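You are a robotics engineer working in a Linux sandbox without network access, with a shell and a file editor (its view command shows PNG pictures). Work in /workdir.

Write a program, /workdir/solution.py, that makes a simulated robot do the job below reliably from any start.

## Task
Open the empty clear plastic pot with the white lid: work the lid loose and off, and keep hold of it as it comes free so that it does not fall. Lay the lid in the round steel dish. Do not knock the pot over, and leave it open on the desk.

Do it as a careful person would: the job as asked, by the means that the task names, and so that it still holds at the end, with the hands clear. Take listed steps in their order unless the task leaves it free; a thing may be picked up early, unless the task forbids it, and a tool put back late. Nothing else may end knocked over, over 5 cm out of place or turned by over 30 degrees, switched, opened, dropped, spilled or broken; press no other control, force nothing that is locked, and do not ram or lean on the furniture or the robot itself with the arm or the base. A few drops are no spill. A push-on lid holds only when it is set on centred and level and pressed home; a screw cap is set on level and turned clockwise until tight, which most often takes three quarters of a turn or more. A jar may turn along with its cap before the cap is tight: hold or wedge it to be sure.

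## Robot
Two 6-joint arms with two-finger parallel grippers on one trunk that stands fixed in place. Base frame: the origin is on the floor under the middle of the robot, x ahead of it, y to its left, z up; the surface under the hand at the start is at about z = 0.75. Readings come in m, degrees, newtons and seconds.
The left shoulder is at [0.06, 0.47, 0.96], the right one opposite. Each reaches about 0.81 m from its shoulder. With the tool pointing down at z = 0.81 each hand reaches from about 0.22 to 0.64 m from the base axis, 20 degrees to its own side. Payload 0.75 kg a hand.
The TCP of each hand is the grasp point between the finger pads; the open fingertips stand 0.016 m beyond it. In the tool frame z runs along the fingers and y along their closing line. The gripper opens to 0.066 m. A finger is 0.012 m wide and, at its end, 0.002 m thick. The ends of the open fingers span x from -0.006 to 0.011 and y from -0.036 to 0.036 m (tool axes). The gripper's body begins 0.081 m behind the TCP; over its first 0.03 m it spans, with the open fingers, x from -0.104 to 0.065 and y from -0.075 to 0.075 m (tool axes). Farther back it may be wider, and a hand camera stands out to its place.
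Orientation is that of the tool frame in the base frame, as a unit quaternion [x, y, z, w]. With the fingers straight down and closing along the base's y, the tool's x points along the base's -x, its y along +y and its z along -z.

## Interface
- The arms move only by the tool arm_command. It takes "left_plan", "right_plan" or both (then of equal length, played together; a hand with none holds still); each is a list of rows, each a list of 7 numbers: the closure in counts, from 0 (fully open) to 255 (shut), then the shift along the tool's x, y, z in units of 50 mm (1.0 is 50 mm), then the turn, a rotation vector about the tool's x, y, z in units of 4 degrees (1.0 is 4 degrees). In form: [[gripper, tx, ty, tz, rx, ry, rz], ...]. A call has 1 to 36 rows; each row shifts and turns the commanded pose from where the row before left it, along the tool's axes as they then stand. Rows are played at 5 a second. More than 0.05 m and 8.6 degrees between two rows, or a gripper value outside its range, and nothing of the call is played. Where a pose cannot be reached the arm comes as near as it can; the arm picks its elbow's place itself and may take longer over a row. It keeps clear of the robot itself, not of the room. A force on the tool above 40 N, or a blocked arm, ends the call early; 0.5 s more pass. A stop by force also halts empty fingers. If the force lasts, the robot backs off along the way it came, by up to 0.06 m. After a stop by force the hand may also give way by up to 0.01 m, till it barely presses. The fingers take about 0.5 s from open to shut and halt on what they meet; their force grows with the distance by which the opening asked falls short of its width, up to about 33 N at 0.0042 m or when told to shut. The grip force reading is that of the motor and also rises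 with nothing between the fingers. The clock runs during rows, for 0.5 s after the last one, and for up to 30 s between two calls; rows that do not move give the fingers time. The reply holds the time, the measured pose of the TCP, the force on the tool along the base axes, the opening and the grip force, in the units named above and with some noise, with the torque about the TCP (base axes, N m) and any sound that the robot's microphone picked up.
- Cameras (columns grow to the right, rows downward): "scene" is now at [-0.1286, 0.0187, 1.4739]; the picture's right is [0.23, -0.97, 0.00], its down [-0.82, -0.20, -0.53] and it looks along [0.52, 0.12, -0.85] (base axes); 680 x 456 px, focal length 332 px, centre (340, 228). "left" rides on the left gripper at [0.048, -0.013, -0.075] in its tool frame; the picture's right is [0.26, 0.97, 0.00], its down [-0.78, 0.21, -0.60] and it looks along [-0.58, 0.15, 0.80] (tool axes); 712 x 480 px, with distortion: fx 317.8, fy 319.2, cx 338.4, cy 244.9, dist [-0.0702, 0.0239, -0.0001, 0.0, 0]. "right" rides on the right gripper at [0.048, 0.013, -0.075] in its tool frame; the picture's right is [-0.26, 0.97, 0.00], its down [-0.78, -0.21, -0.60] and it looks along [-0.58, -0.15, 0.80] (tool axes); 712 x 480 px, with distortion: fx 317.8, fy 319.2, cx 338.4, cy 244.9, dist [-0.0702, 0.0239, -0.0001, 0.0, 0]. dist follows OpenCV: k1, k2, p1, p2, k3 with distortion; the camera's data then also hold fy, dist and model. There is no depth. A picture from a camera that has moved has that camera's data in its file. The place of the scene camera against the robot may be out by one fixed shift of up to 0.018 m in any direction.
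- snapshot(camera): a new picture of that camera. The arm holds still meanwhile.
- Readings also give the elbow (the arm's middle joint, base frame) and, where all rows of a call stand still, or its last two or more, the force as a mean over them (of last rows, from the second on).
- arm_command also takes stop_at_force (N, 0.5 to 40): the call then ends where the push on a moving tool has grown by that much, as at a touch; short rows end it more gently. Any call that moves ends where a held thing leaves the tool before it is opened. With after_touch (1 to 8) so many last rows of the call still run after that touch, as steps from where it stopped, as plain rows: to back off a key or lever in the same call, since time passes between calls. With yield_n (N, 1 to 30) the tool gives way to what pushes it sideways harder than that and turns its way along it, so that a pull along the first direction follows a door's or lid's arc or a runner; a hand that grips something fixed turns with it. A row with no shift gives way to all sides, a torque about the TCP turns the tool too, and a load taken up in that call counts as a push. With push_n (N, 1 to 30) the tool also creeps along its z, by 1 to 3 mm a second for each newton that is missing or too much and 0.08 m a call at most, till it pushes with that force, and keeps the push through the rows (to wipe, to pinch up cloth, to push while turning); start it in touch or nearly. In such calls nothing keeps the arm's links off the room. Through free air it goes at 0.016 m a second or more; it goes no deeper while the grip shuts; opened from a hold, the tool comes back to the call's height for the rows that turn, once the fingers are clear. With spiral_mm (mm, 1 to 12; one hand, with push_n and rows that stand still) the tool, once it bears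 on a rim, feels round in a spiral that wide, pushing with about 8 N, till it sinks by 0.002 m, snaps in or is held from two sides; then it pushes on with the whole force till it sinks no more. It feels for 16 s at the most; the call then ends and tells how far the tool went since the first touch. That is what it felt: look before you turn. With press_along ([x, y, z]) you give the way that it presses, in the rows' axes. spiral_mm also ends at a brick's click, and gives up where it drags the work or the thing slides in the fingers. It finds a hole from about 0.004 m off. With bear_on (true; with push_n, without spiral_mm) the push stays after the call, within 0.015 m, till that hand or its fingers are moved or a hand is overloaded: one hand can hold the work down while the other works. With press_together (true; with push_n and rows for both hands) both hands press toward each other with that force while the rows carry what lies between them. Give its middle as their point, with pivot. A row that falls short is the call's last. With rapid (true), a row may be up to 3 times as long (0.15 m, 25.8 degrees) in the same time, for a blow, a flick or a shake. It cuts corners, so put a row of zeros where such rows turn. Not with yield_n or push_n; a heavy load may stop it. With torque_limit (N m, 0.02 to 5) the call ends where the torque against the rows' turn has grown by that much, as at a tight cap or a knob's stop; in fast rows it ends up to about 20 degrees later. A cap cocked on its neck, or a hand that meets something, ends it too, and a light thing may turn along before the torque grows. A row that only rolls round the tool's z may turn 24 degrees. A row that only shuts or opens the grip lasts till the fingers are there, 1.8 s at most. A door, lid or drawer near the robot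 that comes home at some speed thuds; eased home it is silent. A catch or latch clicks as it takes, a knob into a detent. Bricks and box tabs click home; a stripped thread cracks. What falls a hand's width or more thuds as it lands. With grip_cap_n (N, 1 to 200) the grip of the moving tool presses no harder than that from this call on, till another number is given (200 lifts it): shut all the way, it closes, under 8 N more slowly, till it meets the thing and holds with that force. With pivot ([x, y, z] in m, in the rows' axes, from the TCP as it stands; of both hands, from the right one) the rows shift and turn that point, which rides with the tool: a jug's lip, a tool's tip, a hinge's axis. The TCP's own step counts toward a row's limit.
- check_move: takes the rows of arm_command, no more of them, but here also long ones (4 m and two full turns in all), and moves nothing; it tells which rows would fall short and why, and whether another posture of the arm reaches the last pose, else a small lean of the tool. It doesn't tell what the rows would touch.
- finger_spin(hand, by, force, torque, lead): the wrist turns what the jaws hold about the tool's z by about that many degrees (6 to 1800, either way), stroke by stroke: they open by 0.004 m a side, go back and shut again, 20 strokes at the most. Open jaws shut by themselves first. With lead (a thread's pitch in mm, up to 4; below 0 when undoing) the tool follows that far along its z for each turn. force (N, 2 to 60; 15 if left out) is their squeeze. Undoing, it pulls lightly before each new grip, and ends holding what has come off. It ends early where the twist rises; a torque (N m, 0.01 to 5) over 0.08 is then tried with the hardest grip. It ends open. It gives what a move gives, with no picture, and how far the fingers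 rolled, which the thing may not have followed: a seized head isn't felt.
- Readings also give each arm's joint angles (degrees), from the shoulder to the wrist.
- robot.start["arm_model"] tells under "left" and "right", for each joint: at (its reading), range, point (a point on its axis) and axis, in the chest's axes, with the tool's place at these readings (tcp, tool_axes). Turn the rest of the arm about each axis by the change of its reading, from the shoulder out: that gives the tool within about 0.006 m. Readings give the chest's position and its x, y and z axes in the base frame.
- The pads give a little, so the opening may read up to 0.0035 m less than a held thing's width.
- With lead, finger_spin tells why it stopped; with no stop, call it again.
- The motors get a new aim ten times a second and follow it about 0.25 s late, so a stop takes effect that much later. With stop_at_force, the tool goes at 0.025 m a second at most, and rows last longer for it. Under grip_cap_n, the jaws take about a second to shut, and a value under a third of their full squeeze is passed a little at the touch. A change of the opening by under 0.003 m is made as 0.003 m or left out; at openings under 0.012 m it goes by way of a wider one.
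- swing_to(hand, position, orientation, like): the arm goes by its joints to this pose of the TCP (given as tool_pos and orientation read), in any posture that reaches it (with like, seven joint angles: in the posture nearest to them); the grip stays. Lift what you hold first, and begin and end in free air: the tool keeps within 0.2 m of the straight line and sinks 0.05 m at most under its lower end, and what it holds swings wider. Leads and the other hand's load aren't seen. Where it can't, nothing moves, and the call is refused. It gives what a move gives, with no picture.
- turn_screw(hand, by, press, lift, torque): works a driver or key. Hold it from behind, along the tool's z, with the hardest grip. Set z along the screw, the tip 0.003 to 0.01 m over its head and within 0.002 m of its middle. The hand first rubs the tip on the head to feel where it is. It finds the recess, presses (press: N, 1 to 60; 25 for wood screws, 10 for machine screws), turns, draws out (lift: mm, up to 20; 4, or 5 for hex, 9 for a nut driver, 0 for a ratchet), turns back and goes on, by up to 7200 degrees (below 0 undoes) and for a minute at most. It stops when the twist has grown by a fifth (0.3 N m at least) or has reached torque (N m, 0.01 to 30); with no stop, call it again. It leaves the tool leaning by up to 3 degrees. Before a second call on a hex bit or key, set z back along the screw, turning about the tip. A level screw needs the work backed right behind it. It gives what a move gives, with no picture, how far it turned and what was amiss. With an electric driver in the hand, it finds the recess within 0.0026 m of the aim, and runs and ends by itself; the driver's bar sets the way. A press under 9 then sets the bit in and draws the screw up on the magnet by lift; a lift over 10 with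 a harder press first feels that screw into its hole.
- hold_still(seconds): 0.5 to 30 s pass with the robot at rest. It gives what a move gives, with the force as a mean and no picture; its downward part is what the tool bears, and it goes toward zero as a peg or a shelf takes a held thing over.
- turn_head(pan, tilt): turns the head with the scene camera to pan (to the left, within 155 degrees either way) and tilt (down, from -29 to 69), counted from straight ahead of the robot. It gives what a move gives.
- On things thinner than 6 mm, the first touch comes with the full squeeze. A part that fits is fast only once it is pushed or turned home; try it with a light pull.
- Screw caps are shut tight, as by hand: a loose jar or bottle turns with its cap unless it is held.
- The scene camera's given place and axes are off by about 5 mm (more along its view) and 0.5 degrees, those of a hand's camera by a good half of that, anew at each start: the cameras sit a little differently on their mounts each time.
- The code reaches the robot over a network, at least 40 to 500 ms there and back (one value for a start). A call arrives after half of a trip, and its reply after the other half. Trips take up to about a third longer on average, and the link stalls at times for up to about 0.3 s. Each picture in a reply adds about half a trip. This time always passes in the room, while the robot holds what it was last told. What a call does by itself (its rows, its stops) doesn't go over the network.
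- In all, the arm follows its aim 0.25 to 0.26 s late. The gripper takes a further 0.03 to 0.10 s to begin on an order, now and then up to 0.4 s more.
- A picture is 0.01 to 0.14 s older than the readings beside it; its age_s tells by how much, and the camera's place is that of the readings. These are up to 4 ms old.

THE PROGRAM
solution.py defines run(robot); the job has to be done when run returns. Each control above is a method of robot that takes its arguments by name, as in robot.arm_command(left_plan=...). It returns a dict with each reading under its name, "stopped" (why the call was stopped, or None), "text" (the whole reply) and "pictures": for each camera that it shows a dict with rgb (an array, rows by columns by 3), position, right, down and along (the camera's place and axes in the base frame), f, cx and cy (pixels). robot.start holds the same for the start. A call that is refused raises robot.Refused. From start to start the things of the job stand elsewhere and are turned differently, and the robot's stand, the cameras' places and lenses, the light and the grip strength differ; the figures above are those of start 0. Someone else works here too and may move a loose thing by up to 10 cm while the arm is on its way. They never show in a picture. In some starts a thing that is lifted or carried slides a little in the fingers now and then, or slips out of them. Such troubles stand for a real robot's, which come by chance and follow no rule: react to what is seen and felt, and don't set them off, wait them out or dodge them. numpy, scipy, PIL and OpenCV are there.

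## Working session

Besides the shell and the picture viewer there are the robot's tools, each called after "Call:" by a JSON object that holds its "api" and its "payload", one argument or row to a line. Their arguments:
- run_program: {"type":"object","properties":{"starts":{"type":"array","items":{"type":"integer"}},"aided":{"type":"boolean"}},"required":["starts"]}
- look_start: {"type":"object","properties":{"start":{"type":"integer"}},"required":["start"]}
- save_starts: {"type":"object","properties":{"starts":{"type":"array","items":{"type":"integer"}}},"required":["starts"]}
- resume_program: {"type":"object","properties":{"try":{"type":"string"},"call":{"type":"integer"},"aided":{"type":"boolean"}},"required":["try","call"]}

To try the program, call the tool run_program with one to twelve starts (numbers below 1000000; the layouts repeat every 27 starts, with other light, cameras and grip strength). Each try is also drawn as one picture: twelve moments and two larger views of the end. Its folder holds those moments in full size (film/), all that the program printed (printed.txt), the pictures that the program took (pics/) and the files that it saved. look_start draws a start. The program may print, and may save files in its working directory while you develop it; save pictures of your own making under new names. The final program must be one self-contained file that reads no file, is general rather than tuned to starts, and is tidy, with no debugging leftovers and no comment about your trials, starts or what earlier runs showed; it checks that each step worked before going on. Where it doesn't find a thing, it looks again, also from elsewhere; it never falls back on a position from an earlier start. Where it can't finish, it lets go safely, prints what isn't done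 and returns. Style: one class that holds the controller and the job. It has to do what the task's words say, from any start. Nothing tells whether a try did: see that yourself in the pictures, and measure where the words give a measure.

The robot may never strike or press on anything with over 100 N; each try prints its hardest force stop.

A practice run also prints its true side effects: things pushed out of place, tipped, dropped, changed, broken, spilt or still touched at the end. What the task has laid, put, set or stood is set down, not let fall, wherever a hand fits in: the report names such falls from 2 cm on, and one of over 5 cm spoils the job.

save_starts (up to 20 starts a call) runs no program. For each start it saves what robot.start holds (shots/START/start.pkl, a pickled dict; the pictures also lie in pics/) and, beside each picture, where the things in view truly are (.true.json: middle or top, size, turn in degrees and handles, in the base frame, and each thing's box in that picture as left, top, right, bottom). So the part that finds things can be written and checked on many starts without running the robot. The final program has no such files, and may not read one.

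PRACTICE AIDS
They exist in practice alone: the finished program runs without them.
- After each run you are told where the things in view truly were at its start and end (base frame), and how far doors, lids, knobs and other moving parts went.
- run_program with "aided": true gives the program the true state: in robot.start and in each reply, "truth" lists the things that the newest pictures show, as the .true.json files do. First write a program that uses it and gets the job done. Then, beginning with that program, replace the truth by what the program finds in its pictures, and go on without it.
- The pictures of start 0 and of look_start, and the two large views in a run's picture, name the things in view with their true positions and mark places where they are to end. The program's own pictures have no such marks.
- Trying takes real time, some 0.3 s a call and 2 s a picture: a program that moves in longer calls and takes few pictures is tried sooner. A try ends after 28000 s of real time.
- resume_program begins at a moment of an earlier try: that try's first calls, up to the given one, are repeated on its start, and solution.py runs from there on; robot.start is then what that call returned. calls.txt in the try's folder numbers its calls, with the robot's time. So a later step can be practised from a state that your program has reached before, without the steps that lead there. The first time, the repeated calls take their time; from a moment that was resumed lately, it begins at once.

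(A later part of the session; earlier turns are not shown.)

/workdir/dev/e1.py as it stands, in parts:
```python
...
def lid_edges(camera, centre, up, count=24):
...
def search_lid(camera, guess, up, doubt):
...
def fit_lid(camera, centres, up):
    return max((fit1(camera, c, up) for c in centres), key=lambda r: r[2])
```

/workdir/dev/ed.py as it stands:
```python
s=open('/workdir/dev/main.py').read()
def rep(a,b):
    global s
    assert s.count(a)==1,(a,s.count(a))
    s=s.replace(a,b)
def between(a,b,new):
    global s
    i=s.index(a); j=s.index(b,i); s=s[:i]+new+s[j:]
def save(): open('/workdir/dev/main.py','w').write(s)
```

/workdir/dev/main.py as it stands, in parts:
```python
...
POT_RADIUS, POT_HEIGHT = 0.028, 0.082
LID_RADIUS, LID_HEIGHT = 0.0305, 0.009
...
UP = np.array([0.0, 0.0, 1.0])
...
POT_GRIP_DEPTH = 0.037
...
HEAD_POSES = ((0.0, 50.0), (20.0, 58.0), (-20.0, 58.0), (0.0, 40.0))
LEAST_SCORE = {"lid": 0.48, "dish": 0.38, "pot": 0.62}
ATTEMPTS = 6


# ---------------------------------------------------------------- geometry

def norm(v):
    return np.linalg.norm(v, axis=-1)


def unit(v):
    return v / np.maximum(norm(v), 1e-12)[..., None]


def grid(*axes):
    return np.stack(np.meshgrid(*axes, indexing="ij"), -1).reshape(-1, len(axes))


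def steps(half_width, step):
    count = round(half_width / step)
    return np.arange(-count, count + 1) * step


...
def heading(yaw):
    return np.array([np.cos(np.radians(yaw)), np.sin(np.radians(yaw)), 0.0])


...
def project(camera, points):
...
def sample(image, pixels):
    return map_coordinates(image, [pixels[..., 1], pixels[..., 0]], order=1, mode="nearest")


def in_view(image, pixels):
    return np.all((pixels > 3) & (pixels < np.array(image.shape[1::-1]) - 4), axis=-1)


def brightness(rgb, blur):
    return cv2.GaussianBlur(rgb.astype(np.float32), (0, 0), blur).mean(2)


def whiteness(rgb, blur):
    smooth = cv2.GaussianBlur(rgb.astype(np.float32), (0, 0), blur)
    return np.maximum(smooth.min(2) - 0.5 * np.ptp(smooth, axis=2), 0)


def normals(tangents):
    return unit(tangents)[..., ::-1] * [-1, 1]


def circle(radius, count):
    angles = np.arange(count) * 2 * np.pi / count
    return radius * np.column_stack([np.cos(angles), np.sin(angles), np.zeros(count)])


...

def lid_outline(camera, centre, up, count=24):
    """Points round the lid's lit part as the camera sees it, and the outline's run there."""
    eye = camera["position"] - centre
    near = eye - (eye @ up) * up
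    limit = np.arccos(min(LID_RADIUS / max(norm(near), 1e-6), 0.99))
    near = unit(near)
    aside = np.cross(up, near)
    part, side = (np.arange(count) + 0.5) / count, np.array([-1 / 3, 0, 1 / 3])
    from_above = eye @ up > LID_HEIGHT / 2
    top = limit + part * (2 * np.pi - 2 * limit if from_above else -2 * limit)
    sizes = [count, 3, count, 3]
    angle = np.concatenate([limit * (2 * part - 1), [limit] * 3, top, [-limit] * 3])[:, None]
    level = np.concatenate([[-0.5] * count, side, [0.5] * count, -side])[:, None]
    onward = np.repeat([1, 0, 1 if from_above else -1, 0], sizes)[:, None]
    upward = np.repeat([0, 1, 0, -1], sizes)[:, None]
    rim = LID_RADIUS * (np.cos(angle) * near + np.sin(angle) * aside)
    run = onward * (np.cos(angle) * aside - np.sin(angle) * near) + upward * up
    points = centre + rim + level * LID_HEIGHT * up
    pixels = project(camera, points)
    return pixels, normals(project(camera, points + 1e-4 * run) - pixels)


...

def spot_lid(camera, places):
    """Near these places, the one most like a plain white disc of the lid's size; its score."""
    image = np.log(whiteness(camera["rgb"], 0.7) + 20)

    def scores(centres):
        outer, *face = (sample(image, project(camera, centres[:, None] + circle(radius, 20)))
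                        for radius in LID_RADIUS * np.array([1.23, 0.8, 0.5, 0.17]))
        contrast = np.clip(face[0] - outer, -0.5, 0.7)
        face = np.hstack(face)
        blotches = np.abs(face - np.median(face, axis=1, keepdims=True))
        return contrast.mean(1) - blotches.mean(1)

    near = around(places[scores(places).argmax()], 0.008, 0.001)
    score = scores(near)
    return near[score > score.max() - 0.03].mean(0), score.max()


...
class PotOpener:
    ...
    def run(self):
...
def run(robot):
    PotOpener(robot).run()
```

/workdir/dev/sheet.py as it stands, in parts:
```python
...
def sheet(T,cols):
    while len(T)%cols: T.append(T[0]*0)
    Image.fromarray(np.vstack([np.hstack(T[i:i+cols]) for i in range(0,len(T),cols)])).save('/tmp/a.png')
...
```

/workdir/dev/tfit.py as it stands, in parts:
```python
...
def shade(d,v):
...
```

View /tmp/a.png

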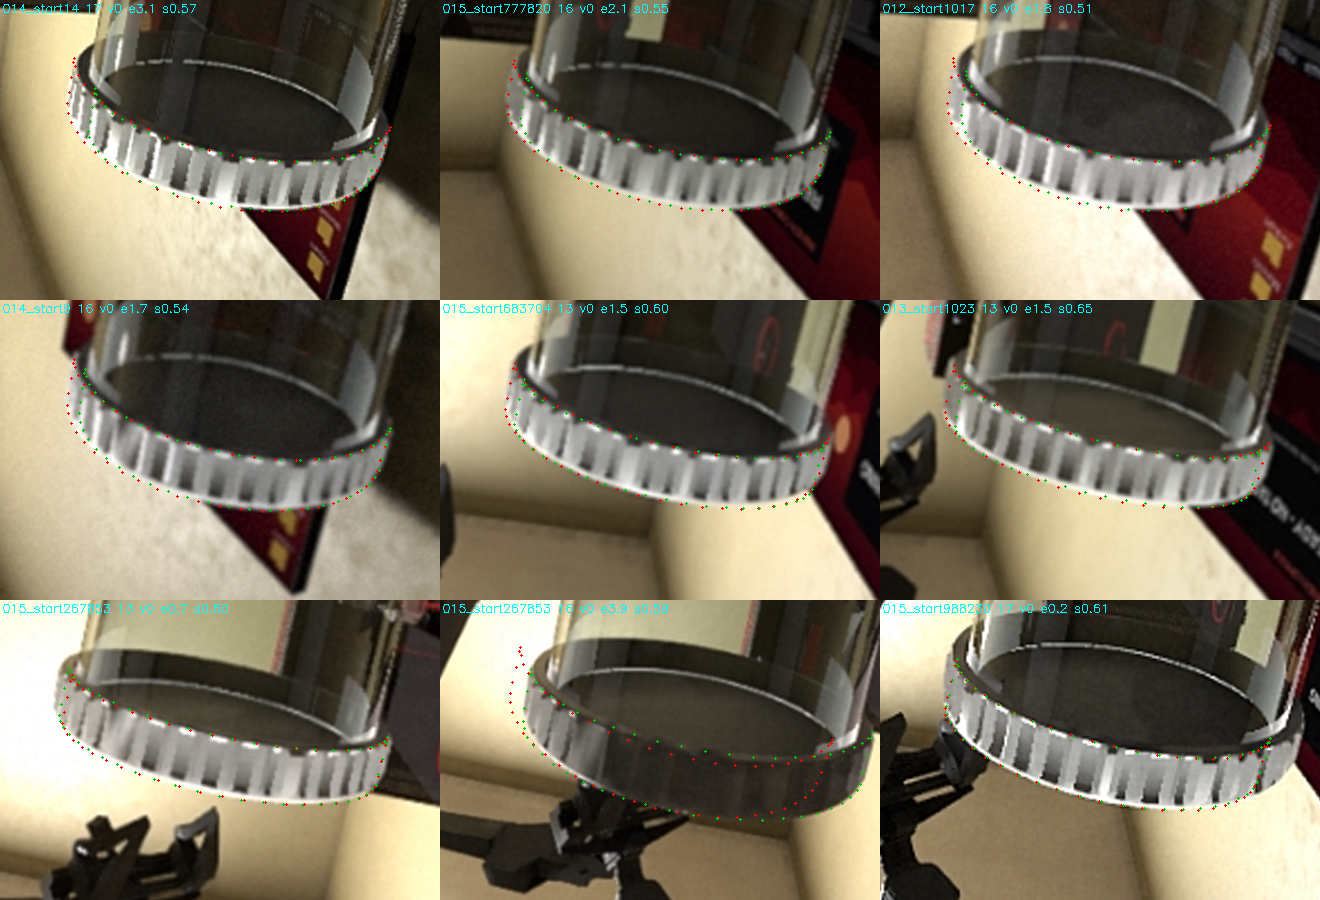

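```bash
cd /workdir; cat > dev/lat.py <<'E'
import re,glob,pickle,numpy as np,sys
D=pickle.load(open('/tmp/set.pkl','rb')); out={}
num=lambda s:np.array([float(x) for x in re.findall(r'-?\d+\.\d*',s)])
for f in sorted(glob.glob('/workdir/runs/01[1-9]*/log.txt')+glob.glob('/workdir/runs/0[2-9]*/log.txt')):
    L=open(f).read().split('\n'); run=f.split('/')[-2]
    g=[i for i,l in enumerate(L) if 'GRIP left 255' in l]
    if not g: continue
    g=g[0]; sl=[(i,num(l)[:3]) for i,l in enumerate(L) if 'spot_lid' in l]
    try: a=[p for i,p in sl if i<g][-1]; ia,b=[(i,p) for i,p in sl if i>g][0]
    except: continue
    if ia>g+3: continue
    n=int(L[g].split()[0][1:]); tcp=num(L[g].split('[')[1])[:3]
    V=[d for d in D if d['run']==run and d['n']<n and d['cam']['name']=='left']
    if not V: continue
    y=V[-1]['cam']['pose'][1][:,1]
    true=(tcp-(b-a))@y; out[run]=(true,y)
    print(run[9:],'%.1f'%((b-a)@y*1000),np.round([(d['fit'][0]@y-true)*1000 for d in V[1:]],1),end='; ')
pickle.dump(out,open('/tmp/lat.pkl','wb'))
E
python3 dev/lat.py
```

```text
10 0.1 [ 1.5 -0.1  0.1]; 11 1.5 [6.1 1.6 1.2]; 12 -2.3 [ 0.5 -3.5 -2.3]; 13 2.9 [-1.2  0.6  0.8]; 14 0.4 [-1.5 -1.8 -0.5]; 2 -0.0 [-0.2 -2.5 -1.6]; 5 -0.2 [ 0.1 -3.3 -2.2]; 9 1.8 [0.3 0.7 0.6]; 1014 0.7 [-4.8  2.1  1.3]; 1015 3.6 [-0.9  4.8  3. ]; 1016 2.0 [ 5.1 -0.   0.8]; 1017 -1.0 [ 1.9 -2.2 -1.7]; 1018 1.7 [-3.9 -0.1 -0.2]; 1019 0.2 [-1.5 -1.6 -0.8]; 1020 -0.9 [-0.2 -4.2 -1.9]; 1021 0.3 [-0.3  0.3  0.3]; 1022 -1.2 [-0.6 -2.8 -1.1]; 1023 2.5 [5.8 3.9 2.4]; 1024 -1.9 [ 5.8 -2.3 -2. ]; 1025 -1.4 [ 2.5 -4.5 -1.9]; 14 -1.4 [-1.9 -2.2 -1. ]; 16 1.9 [-1.6  5.5  2.3]; 4 -3.1 [-1.4  1.9 -0.4]; 6 0.7 [ 2.2  0.4 -0.2]; 9 0.5 [0.4 0.6 0.5]; 267853 2.6 [-0.6  2.9 -3.1]; 375951 2.7 [2.1 4.5 2.7]; 555787 1.0 [-3.4  0.9  0.4]; 653159 -0.3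 [-1.2 -3.1 -1.8]; 683704 0.0 [ 0.8 -0.2 -0.3]; 723985 -1.2 [-1.6 -2.7 -1.1]; 775839 -1.7 [-0.6 -4.1 -2.4]; 777820 -0.2 [-1.8 -0.4 -0.7]; 833820 2.7 [2.3 0.2 2.4]; 882388 2.2 [6.  3.8 2.5]; 967127 0.4 [-2.3 -2.  -1.1]; 988230 1.6 [2.8 4.5 0.9]; 
```

```bash
cd /workdir; cat > dev/tpot.py <<'E'
import sys,pickle,numpy as np,cv2
sys.path.insert(0,'/workdir/dev'); from main_v3 import *
import sheet
D=pickle.load(open('/tmp/set.pkl','rb')); LAT=pickle.load(open('/tmp/lat.pkl','rb'))
K=.15; GAP=1.5; POL=0.5; WIDE=0.01; LIDW=0; DEEP=0.01; SHOW=0
for kv in sys.argv[1:]: exec(kv)
def sides(camera, mouths, up, radius, depths):
    eye = camera["position"] - mouths
    near = eye - np.outer(eye @ up, up)
    cos = radius / norm(near)[:, None]
    toward, aside = unit(near) * cos, np.cross(up, unit(near)) * np.sqrt(1 - cos**2)
    return np.stack([project(camera, (mouths + radius * (toward + s * aside))[:, None] - np.outer(depths[::s], up)) for s in (1, -1)], 1)
def fit_pot(camera, guess, up):
    image = np.log(brightness(camera["rgb"], 1.0) + 15)
    ahead = unit(np.cross(np.cross(up, camera["along"]), up)); aside = np.cross(up, ahead)
    mouths = guess + grid(steps(DEEP, .001), steps(WIDE, .0003)) @ [ahead, aside]
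    options = []
    for lean in np.radians(steps(1.5, .5)):
        px = sides(camera, mouths, unit(up + lean * aside), POT_RADIUS, np.linspace(0.008, 0.075, 24))
        out = normals(np.gradient(px, axis=2))
        c = (sample(image, px + GAP * out) - sample(image, px - GAP * out)) / K
        score = np.tanh(np.maximum(c, -POL * c) if POL>=0 else np.maximum(-c, -POL*c)).mean((1, 2))
        options.append((score.max(), mouths[score.argmax()] - 0.037 * lean * aside, px[score.argmax()]))
    return max(options, key=lambda o: o[0])
E=[]; T=[]
for run,(true,y) in LAT.items():
    V=[d for d in D if d['run']==run and d['cam']['name']=='left'][:4]
    lid,up,_=V[1]['fit']
    if '267853' in run: lid=np.array([.36,.1324,.8291]); up=unit(np.array([.042,-.016,1]))
    row=[]
    for d in V[2:]:
        s,p,px=fit_pot(d['cam'],lid,up); row+=[(p@y-true)*1000,(p-lid)@np.cross(y,UP)*1000,s,(d['fit'][0]@y-true)*1000]
    im=d['cam']['rgb'].copy()
    for q in px.reshape(-1,2): cv2.circle(im,tuple(int(round(v)) for v in q),1,(255,0,0),-1)
    T.append((abs(row[5]),im[20:420,190:520])); E.append(row)
E=np.array(E); np.set_printoptions(precision=2,suppress=True,linewidth=200)
print(sys.argv[1:],'\n mean',E.mean(0),'std',E.std(0),'\n max',np.abs(E).max(0),'min s',E[:,[2,6]].min(0))
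if SHOW: sheet.sheet([t for _,t in sorted(T,key=lambda t:-t[0])[:8]],4)
E
for a in "POL=1" "POL=.3" "POL=-.3" "POL=1 K=.07" "POL=1 K=.3 SHOW=1"; do python3 dev/tpot.py $a; done
```

```text
['POL=1'] 
 mean [-0.2   0.8   0.92 -0.12  0.36  1.72  0.91 -0.17] std [2.88 3.24 0.03 2.74 1.66 3.51 0.03 1.62] 
 max [5.73 9.21 0.97 5.53 4.26 9.87 0.96 3.13] min s [0.83 0.86]
['POL=.3'] 
 mean [ 0.13  3.48  0.78 -0.12  0.46  3.76  0.76 -0.17] std [3.18 4.29 0.04 2.74 2.09 3.18 0.05 1.62] 
 max [ 7.88 10.38  0.88  5.53  5.23 10.88  0.89  3.13] min s [0.69 0.62]
['POL=-.3'] 
 mean [ 0.31  4.22  0.82 -0.12  0.65  3.78  0.82 -0.17] std [2.86 4.05 0.05 2.74 1.91 3.77 0.05 1.62] 
 max [ 7.34 10.13  0.92  5.53  6.29  9.91  0.94  3.13] min s [0.76 0.76]
['POL=1', 'K=.07'] 
 mean [-0.05  2.69  0.99 -0.12  0.27  2.64  0.98 -0.17] std [3.19 3.76 0.01 2.74 1.95 3.46 0.01 1.62] 
 max [ 7.32 10.52  1.    5.53  6.56  9.87  1.    3.13] min s [0.96 0.97]
['POL=1', 'K=.3', 'SHOW=1'] 
 mean [-0.28  0.32  0.77 -0.12  0.3   0.67  0.76 -0.17] std [2.88 3.69 0.04 2.74 1.78 2.97 0.04 1.62] 
 max [5.71 9.28 0.85 5.53 4.4  7.44 0.83 3.13] min s [0.63 0.64]
```

View /tmp/a.png

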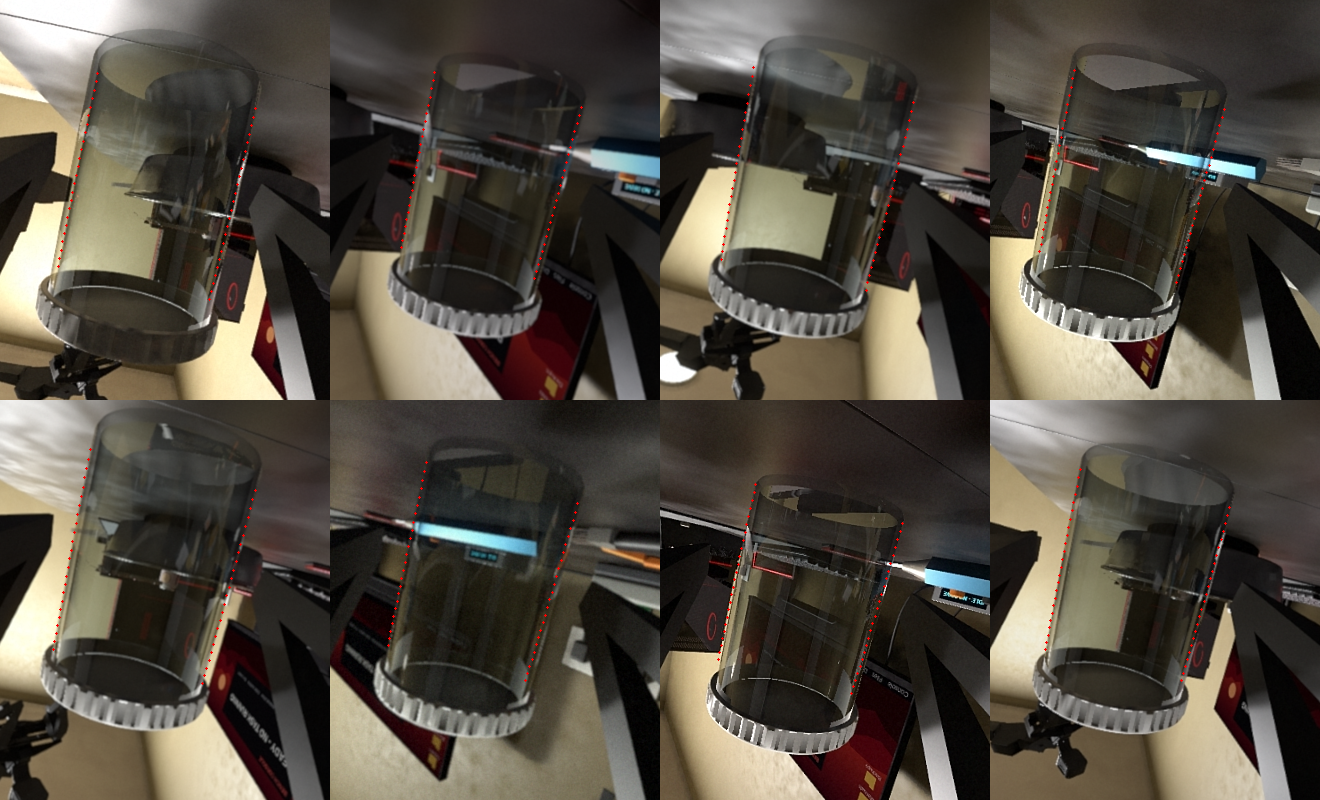

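```bash
cd /workdir; cat >> dev/tpot.py <<'E'
for nm,(a,b) in dict(pot=(E[:,0],E[:,4]),lid=(E[:,3],E[:,7]),both=((E[:,0]+E[:,3])/2,(E[:,4]+E[:,7])/2)).items():
    print(nm,[(f,round(float(np.sqrt(np.mean((b+f*(b-a))**2))),2),round(float(np.abs(b+f*(b-a)).max()),1)) for f in (0,.3,.6,1)])
E
for a in "POL=1 K=.25 DEEP=.002" "POL=1 K=.25 DEEP=.004" "POL=1 K=.25 DEEP=.002 GAP=2.5" "POL=1 K=.25 DEEP=.025 WIDE=.025"; do python3 dev/tpot.py $a; done
```

```text
['POL=1', 'K=.25', 'DEEP=.002'] 
 mean [-0.25  0.13  0.81 -0.12  0.35  0.58  0.8  -0.17] std [2.8  1.61 0.04 2.74 1.87 1.63 0.04 1.62] 
 max [5.62 3.15 0.9  5.53 5.84 2.95 0.87 3.13] min s [0.69 0.68]
pot [(0, 1.9, 5.8), (0.3, 1.79, 6.6), (0.6, 1.78, 7.3), (1, 1.93, 8.3)]
lid [(0, 1.63, 3.1), (0.3, 1.54, 4.9), (0.6, 1.63, 6.7), (1, 1.97, 9.1)]
both [(0, 1.66, 4.1), (0.3, 1.46, 4.2), (0.6, 1.37, 4.4), (1, 1.46, 4.6)]
['POL=1', 'K=.25', 'DEEP=.004'] 
 mean [-0.18  0.44  0.82 -0.12  0.36  0.96  0.81 -0.17] std [2.82 2.34 0.04 2.74 1.7  2.34 0.04 1.62] 
 max [5.87 5.29 0.9  5.53 4.26 4.42 0.87 3.13] min s [0.69 0.7 ]
pot [(0, 1.73, 4.3), (0.3, 1.54, 4.0), (0.6, 1.46, 4.2), (1, 1.56, 4.4)]
lid [(0, 1.63, 3.1), (0.3, 1.54, 4.9), (0.6, 1.63, 6.7), (1, 1.97, 9.1)]
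both [(0, 1.59, 3.6), (0.3, 1.38, 3.1), (0.6, 1.29, 3.2), (1, 1.4, 4.5)]
['POL=1', 'K=.25', 'DEEP=.002', 'GAP=2.5'] 
 mean [-0.25  0.02  0.87 -0.12  0.18  0.28  0.86 -0.17] std [2.78 1.54 0.03 2.74 1.89 1.79 0.03 1.62] 
 max [5.57 3.14 0.93 5.53 6.13 2.81 0.91 3.13] min s [0.78 0.77]
pot [(0, 1.89, 6.1), (0.3, 1.75, 6.9), (0.6, 1.7, 7.7), (1, 1.79, 8.7)]
lid [(0, 1.63, 3.1), (0.3, 1.54, 4.9), (0.6, 1.63, 6.7), (1, 1.97, 9.1)]
both [(0, 1.68, 4.2), (0.3, 1.47, 4.4), (0.6, 1.37, 4.6), (1, 1.42, 4.8)]
['POL=1', 'K=.25', 'DEEP=.025', 'WIDE=.025'] 
 mean [-0.35  1.67  0.82 -0.12  0.34  1.15  0.81 -0.17] std [2.81 4.29 0.04 2.74 1.71 3.3  0.04 1.62] 
 max [ 5.47 11.79  0.9   5.53  4.26  9.87  0.87  3.13] min s [0.69 0.7 ]
pot [(0, 1.75, 4.3), (0.3, 1.6, 4.2), (0.6, 1.58, 4.2), (1, 1.77, 4.4)]
lid [(0, 1.63, 3.1), (0.3, 1.54, 4.9), (0.6, 1.63, 6.7), (1, 1.97, 9.1)]
both [(0, 1.58, 3.6), (0.3, 1.35, 3.3), (0.6, 1.23, 3.0), (1, 1.31, 2.9)]
```

```bash
cd /workdir; export OMP_NUM_THREADS=1 OPENBLAS_NUM_THREADS=1; cat > dev/tfalse.py <<'E'
import sys,pickle,numpy as np,importlib
sys.path.insert(0,'/workdir/dev'); from multiprocessing import Pool
D=pickle.load(open('/tmp/set.pkl','rb')); M=importlib.import_module(sys.argv[1])
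for kv in sys.argv[2:]: k,v=kv.split('='); setattr(M,k,eval(v))
def one(i):
    d=D[i]; c=d['cam']; g,up,doubt=d['args']; rs=np.random.RandomState(i)
    g=d['fit'][0]+M.heading(rs.uniform(0,360))*rs.uniform(doubt+.005,.1)
    r=M.locate_lid(c,g,up,doubt) if hasattr(M,'locate_lid') else M.fit_lid(c,M.search_lid(c,g,up,doubt),up)
    return np.linalg.norm(r[0]-d['fit'][0]),r[2],(c['position']-d['fit'][0])@d['fit'][1]<.0045,doubt
with Pool(2) as p: R=np.array(p.map(one,[i for i,d in enumerate(D) if d['fit'][2]>.74 and '267853' not in d['run']]))
for b in (0,1):
    a=R[(R[:,0]>.006)&(R[:,2]==b)]; a=a[np.argsort(-a[:,1])]; print('below' if b else 'above',len(a),[(round(e*1000),round(float(s),2)) for e,s,_,_ in a[:12]],np.median(a[:,1]))
E
python3 dev/tfit.py e1 2 NS=6 FAR=-1 WK=3 REL=0.04 | cut -c1-250; python3 dev/tfalse.py e1 NS=6 FAR=-1 WK=3 REL=0.04;  python3 dev/tfalse.py main_v3
```

```text
['e1', '2', 'NS=6', 'FAR=-1', 'WK=3', 'REL=0.04'] 112s
Lfar  | n16 rej0 bad0 med0.5 max1.1 s0.69 | n16 rej0 bad0 med1.4 max2.0 s0.72 | n16 rej0 bad0 med0.3 max1.1 s0.74 | n16 rej0 bad0 med0.7 max3.4 s0.62 | n16 rej0 bad0 med0.6 max2.1 s0.61 
Lnear | n27 rej0 bad0 med0.5 max1.9 s0.62 | n27 rej0 bad0 med0.6 max1.5 s0.70 | n27 rej0 bad0 med0.4 max1.2 s0.69 | n27 rej0 bad1 med1.0 max3.0 s0.45 | n27 rej0 bad2 med1.0 max2.8 s0.42 
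below | n38 rej0 bad1 med0.4 max2.6 s0.46 | n38 rej0 bad2 med0.5 max2.7 s0.45 | n38 rej1 bad1 med0.4 max2.5 s0.40 | n38 rej0 bad1 med0.4 max2.6 s0.46 | n38 rej0 bad1 med0.5 max3.3 s0.42 
Rfar  | n19 rej0 bad0 med0.3 max0.7 s0.69 | n19 rej0 bad0 med1.2 max1.5 s0.75 | n19 rej0 bad0 med0.4 max0.7 s0.77 | n19 rej0 bad0 med0.3 max3.6 s0.44 | n19 rej0 bad3 med1.1 max15.2 s0.49 
Rnear | n81 rej0 bad0 med0.2 max0.4 s0.59 | n81 rej0 bad0 med0.3 max2.4 s0.55 | n81 rej0 bad1 med0.1 max2.5 s0.51 | n81 rej0 bad0 med0.1 max0.6 s0.51 | n81 rej0 bad0 med0.4 max1.2 s0.54 
[0.3614 0.132  0.8274] [ 2.4 -0.1] 0.79 ; [0.3599 0.1325 0.8291] [ 2.4 -0.9] 0.69 ; [0.3629 0.1305 0.8298] [ 2.5 -0.9] 0.62 ; [0.3626 0.1316 0.8295] [ 3.6 -0.3] 0.59 ; [0.4335 0.0924 0.8372] [-0.4  3. ] 0.60
above 235 [(61, 0.58), (19, 0.56), (104, 0.54), (40, 0.54), (7, 0.53), (43, 0.53), (31, 0.52), (7, 0.51), (204, 0.5), (7, 0.48), (37, 0.48), (8, 0.48)] 0.24340011079678428
below 71 [(6, 0.62), (7, 0.46), (43, 0.44), (63, 0.43), (79, 0.43), (58, 0.41), (67, 0.4), (30, 0.39), (75, 0.37), (17, 0.36), (113, 0.35), (63, 0.35)] 0.2388757870284082
above 249 [(19, 0.93), (20, 0.92), (21, 0.92), (43, 0.91), (21, 0.91), (20, 0.91), (20, 0.91), (32, 0.9), (20, 0.9), (8, 0.9), (41, 0.89), (21, 0.89)] 0.24509803921568626
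below 72 [(7, 0.79), (25, 0.67), (26, 0.51), (346, 0.47), (28, 0.45), (17, 0.45), (66, 0.42), (23, 0.41), (28, 0.4), (60, 0.38), (83, 0.37), (62, 0.35)] 0.22058823529411764
```

```bash
cd /workdir; python3 - <<'E'
exec(open('dev/ed.py').read())
rep('''LEAST_SCORE = {"lid": 0.48, "dish": 0.38, "pot": 0.62}
''','''LEAST_SCORE = {"lid": 0.48, "dish": 0.38, "pot": 0.62}
FAIR_FIT, GOOD_FIT = 0.5, 0.6
# The lid's edges: between its side and what is behind, its top and side, its top and what is behind.
SIDE_EDGE, INNER_EDGE, TOP_EDGE = range(3)
''')
between('def lid_outline(','def spot_lid(','''def lid_edges(camera, centre, up, count):
    """Pixels on the lid's edges, the way out of its face at each, and each one's kind of edge."""
    eye = camera["position"] - centre
    near = eye - (eye @ up) * up
    limit = np.arccos(min(LID_RADIUS / max(norm(near), 1e-6), 0.99))
    near = unit(near)
    aside = np.cross(up, near)
    arc, side = (2 * np.arange(count) + 1) / count - 1, (np.arange(6) - 2.5) / 6
    front, back = limit * arc, np.pi + (np.pi - limit) * arc
    edges = [(front, -0.5, 1, 0, SIDE_EDGE), (limit, side, 0, 1, SIDE_EDGE),
             (-limit, side, 0, -1, SIDE_EDGE)]
    if eye @ up > LID_HEIGHT / 2:
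        edges += [(front, 0.5, 1, 0, INNER_EDGE), (back, 0.5, 1, 0, TOP_EDGE)]
    else:
        edges += [(front, 0.5, -1, 0, SIDE_EDGE), (back, -0.5, -1, 0, SIDE_EDGE)]
    angle, level, onward, upward, kind = np.hstack(
        [np.broadcast_arrays(*edge) for edge in edges])[..., None]
    rim = LID_RADIUS * (np.cos(angle) * near + np.sin(angle) * aside)
    run = onward * (np.cos(angle) * aside - np.sin(angle) * near) + upward * up
    points = centre + rim + level * LID_HEIGHT * up
    pixels = project(camera, points)
    return pixels, normals(project(camera, points + 1e-4 * run) - pixels), kind[:, 0]


def search_lid(camera, guess, up, doubt):
    """The likeliest places of the lid within about doubt of guess: its side lit, and in shade."""
    image = np.log(whiteness(camera["rgb"], 1.5) + 25)
    sight = guess - camera["position"]
    plane = np.array([camera["right"], camera["down"]])
    shifts = grid(*[steps(min(doubt / norm(sight) * camera["f"], 120), 3.0)] * 2)
    scales = np.exp(steps(min(doubt / norm(sight), 0.3), 0.04))
    centres, lit, shaded = camera["position"] + np.outer(scales, sight), [], []
    for centre in centres:
        pixels, outward, kind = lid_edges(camera, centre, up, 24)
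        pixels = pixels + shifts[:, None]
        contrast = sample(image, pixels - 4 * outward) - sample(image, pixels + 4 * outward)
        contrast = np.clip(contrast, -0.5, 0.7) * in_view(image, pixels)
        lit.append(contrast[:, kind != INNER_EDGE].sum(1))
        shaded.append(np.where(kind == SIDE_EDGE, np.abs(contrast) / 2, contrast).sum(1))
    for scores in (lit, shaded):
        scale, shift = divmod(np.argmax(scores), len(shifts))
        centre = centres[scale]
        aim = project(camera, centre) + shifts[shift]
        size = (centre - camera["position"]) @ camera["along"] / camera["f"]
        for _ in range(3):
            centre = centre + (aim - project(camera, centre)) @ plane * size
        yield centre


def fit_lid(camera, centre, up):
    """The lid's middle and axis from its edges, and how well these fit (0 to 1)."""
    image = whiteness(camera["rgb"], 0.8)
    aside = unit(np.cross(up, camera["along"]))
    leans = np.array([aside, np.cross(up, aside)])

    def pose(x):
        return centre + x[:3] * 1e-3, unit(up + np.radians(x[3:]) @ leans)

    def misses(x):
        return ((lid_edges(camera, *pose(x), 48)[0] - edges) * outward).sum(1)

    x = np.zeros(5)
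    for reach in (9, 6, 4, 3):
        pixels, outward, kind = lid_edges(camera, *pose(x), 48)
        offsets = steps(reach + 2, 0.25)
        profile = sample(image, pixels[:, None] + outward[:, None] * offsets[:, None])
        fall = -4 * gaussian_filter1d(profile, 3, order=1, axis=1)[:, 8:-8]
        fall = np.where(kind[:, None] == SIDE_EDGE, np.maximum(fall, -fall / 2), fall)
        edges = pixels + outward * offsets[8 + fall.argmax(1)][:, None]
        weight = np.clip(fall.max(1) / (3 + 0.04 * profile.mean(1)), 0, 1) * in_view(image, pixels)
        x = least_squares(lambda x: np.append(weight * misses(x), 0.2 * x[3:]), x,
                          loss="cauchy", f_scale=reach / 4, max_nfev=30).x
    return (*pose(x), np.mean(weight * np.exp(-misses(x) ** 2 / 2)))


def locate_lid(camera, guess, up, doubt):
    fits = [fit_lid(camera, centre, up) for centre in search_lid(camera, guess, up, doubt)]
    return max(fits, key=lambda fit: fit[2])


def locate_pot(camera, guess, up, doubt):
    """The pot's mouth near guess, from its two sides in a level view, and how well they fit."""
    image = np.log(brightness(camera["rgb"], 1.0) + 15)
    aside = unit(np.cross(up, camera["along"]))
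    mouths = guess + grid(steps(doubt, 0.001), steps(doubt, 0.0003)) @ [np.cross(aside, up), aside]
    eye = camera["position"] - mouths
    near = eye - np.outer(eye @ up, up)
    cosine = POT_RADIUS / norm(near)[:, None]
    front, flank = unit(near) * cosine, np.cross(up, unit(near)) * np.sqrt(1 - cosine**2)
    heights, scores = POT_GRIP_DEPTH - np.linspace(0.008, 0.075, 24), []
    walls = mouths - POT_GRIP_DEPTH * up + POT_RADIUS * np.array([front + flank, front - flank])
    for lean in np.radians(steps(1.5, 0.5)):
        pixels = project(camera, walls[:, :, None] + np.outer(heights, up + lean * aside))
        across = 1.5 * normals(np.gradient(pixels, axis=2))
        contrast = sample(image, pixels + across) - sample(image, pixels - across)
        scores.append(np.tanh(np.abs(contrast) / 0.25).mean((0, 2)))
    score = np.max(scores, axis=0)
    return mouths[score.argmax()], score.max()


''')
save()
E
cat > dev/tpot2.py <<'E'
import sys,pickle,numpy as np
sys.path.insert(0,'/workdir/dev'); from main import *
D=pickle.load(open('/tmp/set.pkl','rb')); LAT=pickle.load(open('/tmp/lat.pkl','rb')); E=[]; F=[]; rs=np.random.RandomState(0)
for run,(true,y) in LAT.items():
    V=[d for d in D if d['run']==run and d['cam']['name']=='left'][:4]
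    lid,up,_=locate_lid(V[0]['cam'],*V[0]['args']); lid,up,_=locate_lid(V[1]['cam'],lid,up,.012); row=[]
    for d in V[2:]:
        p,s=locate_pot(d['cam'],lid,up,.012); l,_,t=locate_lid(d['cam'],lid,up,.008)
        row+=[(p@y-true)*1000,(p-lid)@np.cross(y,UP)*1000,s,(l@y-true)*1000,(l-lid)@np.cross(y,UP)*1000,t]
        F.append(locate_pot(d['cam'],lid+y*rs.choice([-1,1])*rs.uniform(.025,.08),up,.012)[1])
        lid=lid+y*(((p+l)/2-lid)@y)
    E.append(row+[(lid@y-true)*1000])
E=np.array(E); np.set_printoptions(precision=2,suppress=True,linewidth=200)
print(E.mean(0),E.std(0),E.min(0),E.max(0),np.sort(F)[-12:],sep='\n')
E
python3 dev/tpot2.py
```

```text
[-0.41  0.42  0.82  0.4   7.67  0.65  0.14  0.28  0.81  0.65  7.28  0.59  0.4 ]
[2.93 4.44 0.04 2.92 3.28 0.03 1.76 3.09 0.04 1.31 3.24 0.03 1.46]
[-5.83 -7.11  0.68 -4.23 -1.25  0.6  -3.06 -5.58  0.71 -1.54 -2.98  0.54 -2.04]
[ 5.47 11.26  0.9   6.9  13.6   0.7   4.08  7.1   0.89  4.32 12.88  0.73  3.96]
[0.53 0.54 0.54 0.55 0.56 0.56 0.57 0.57 0.59 0.6  0.6  0.62]
```

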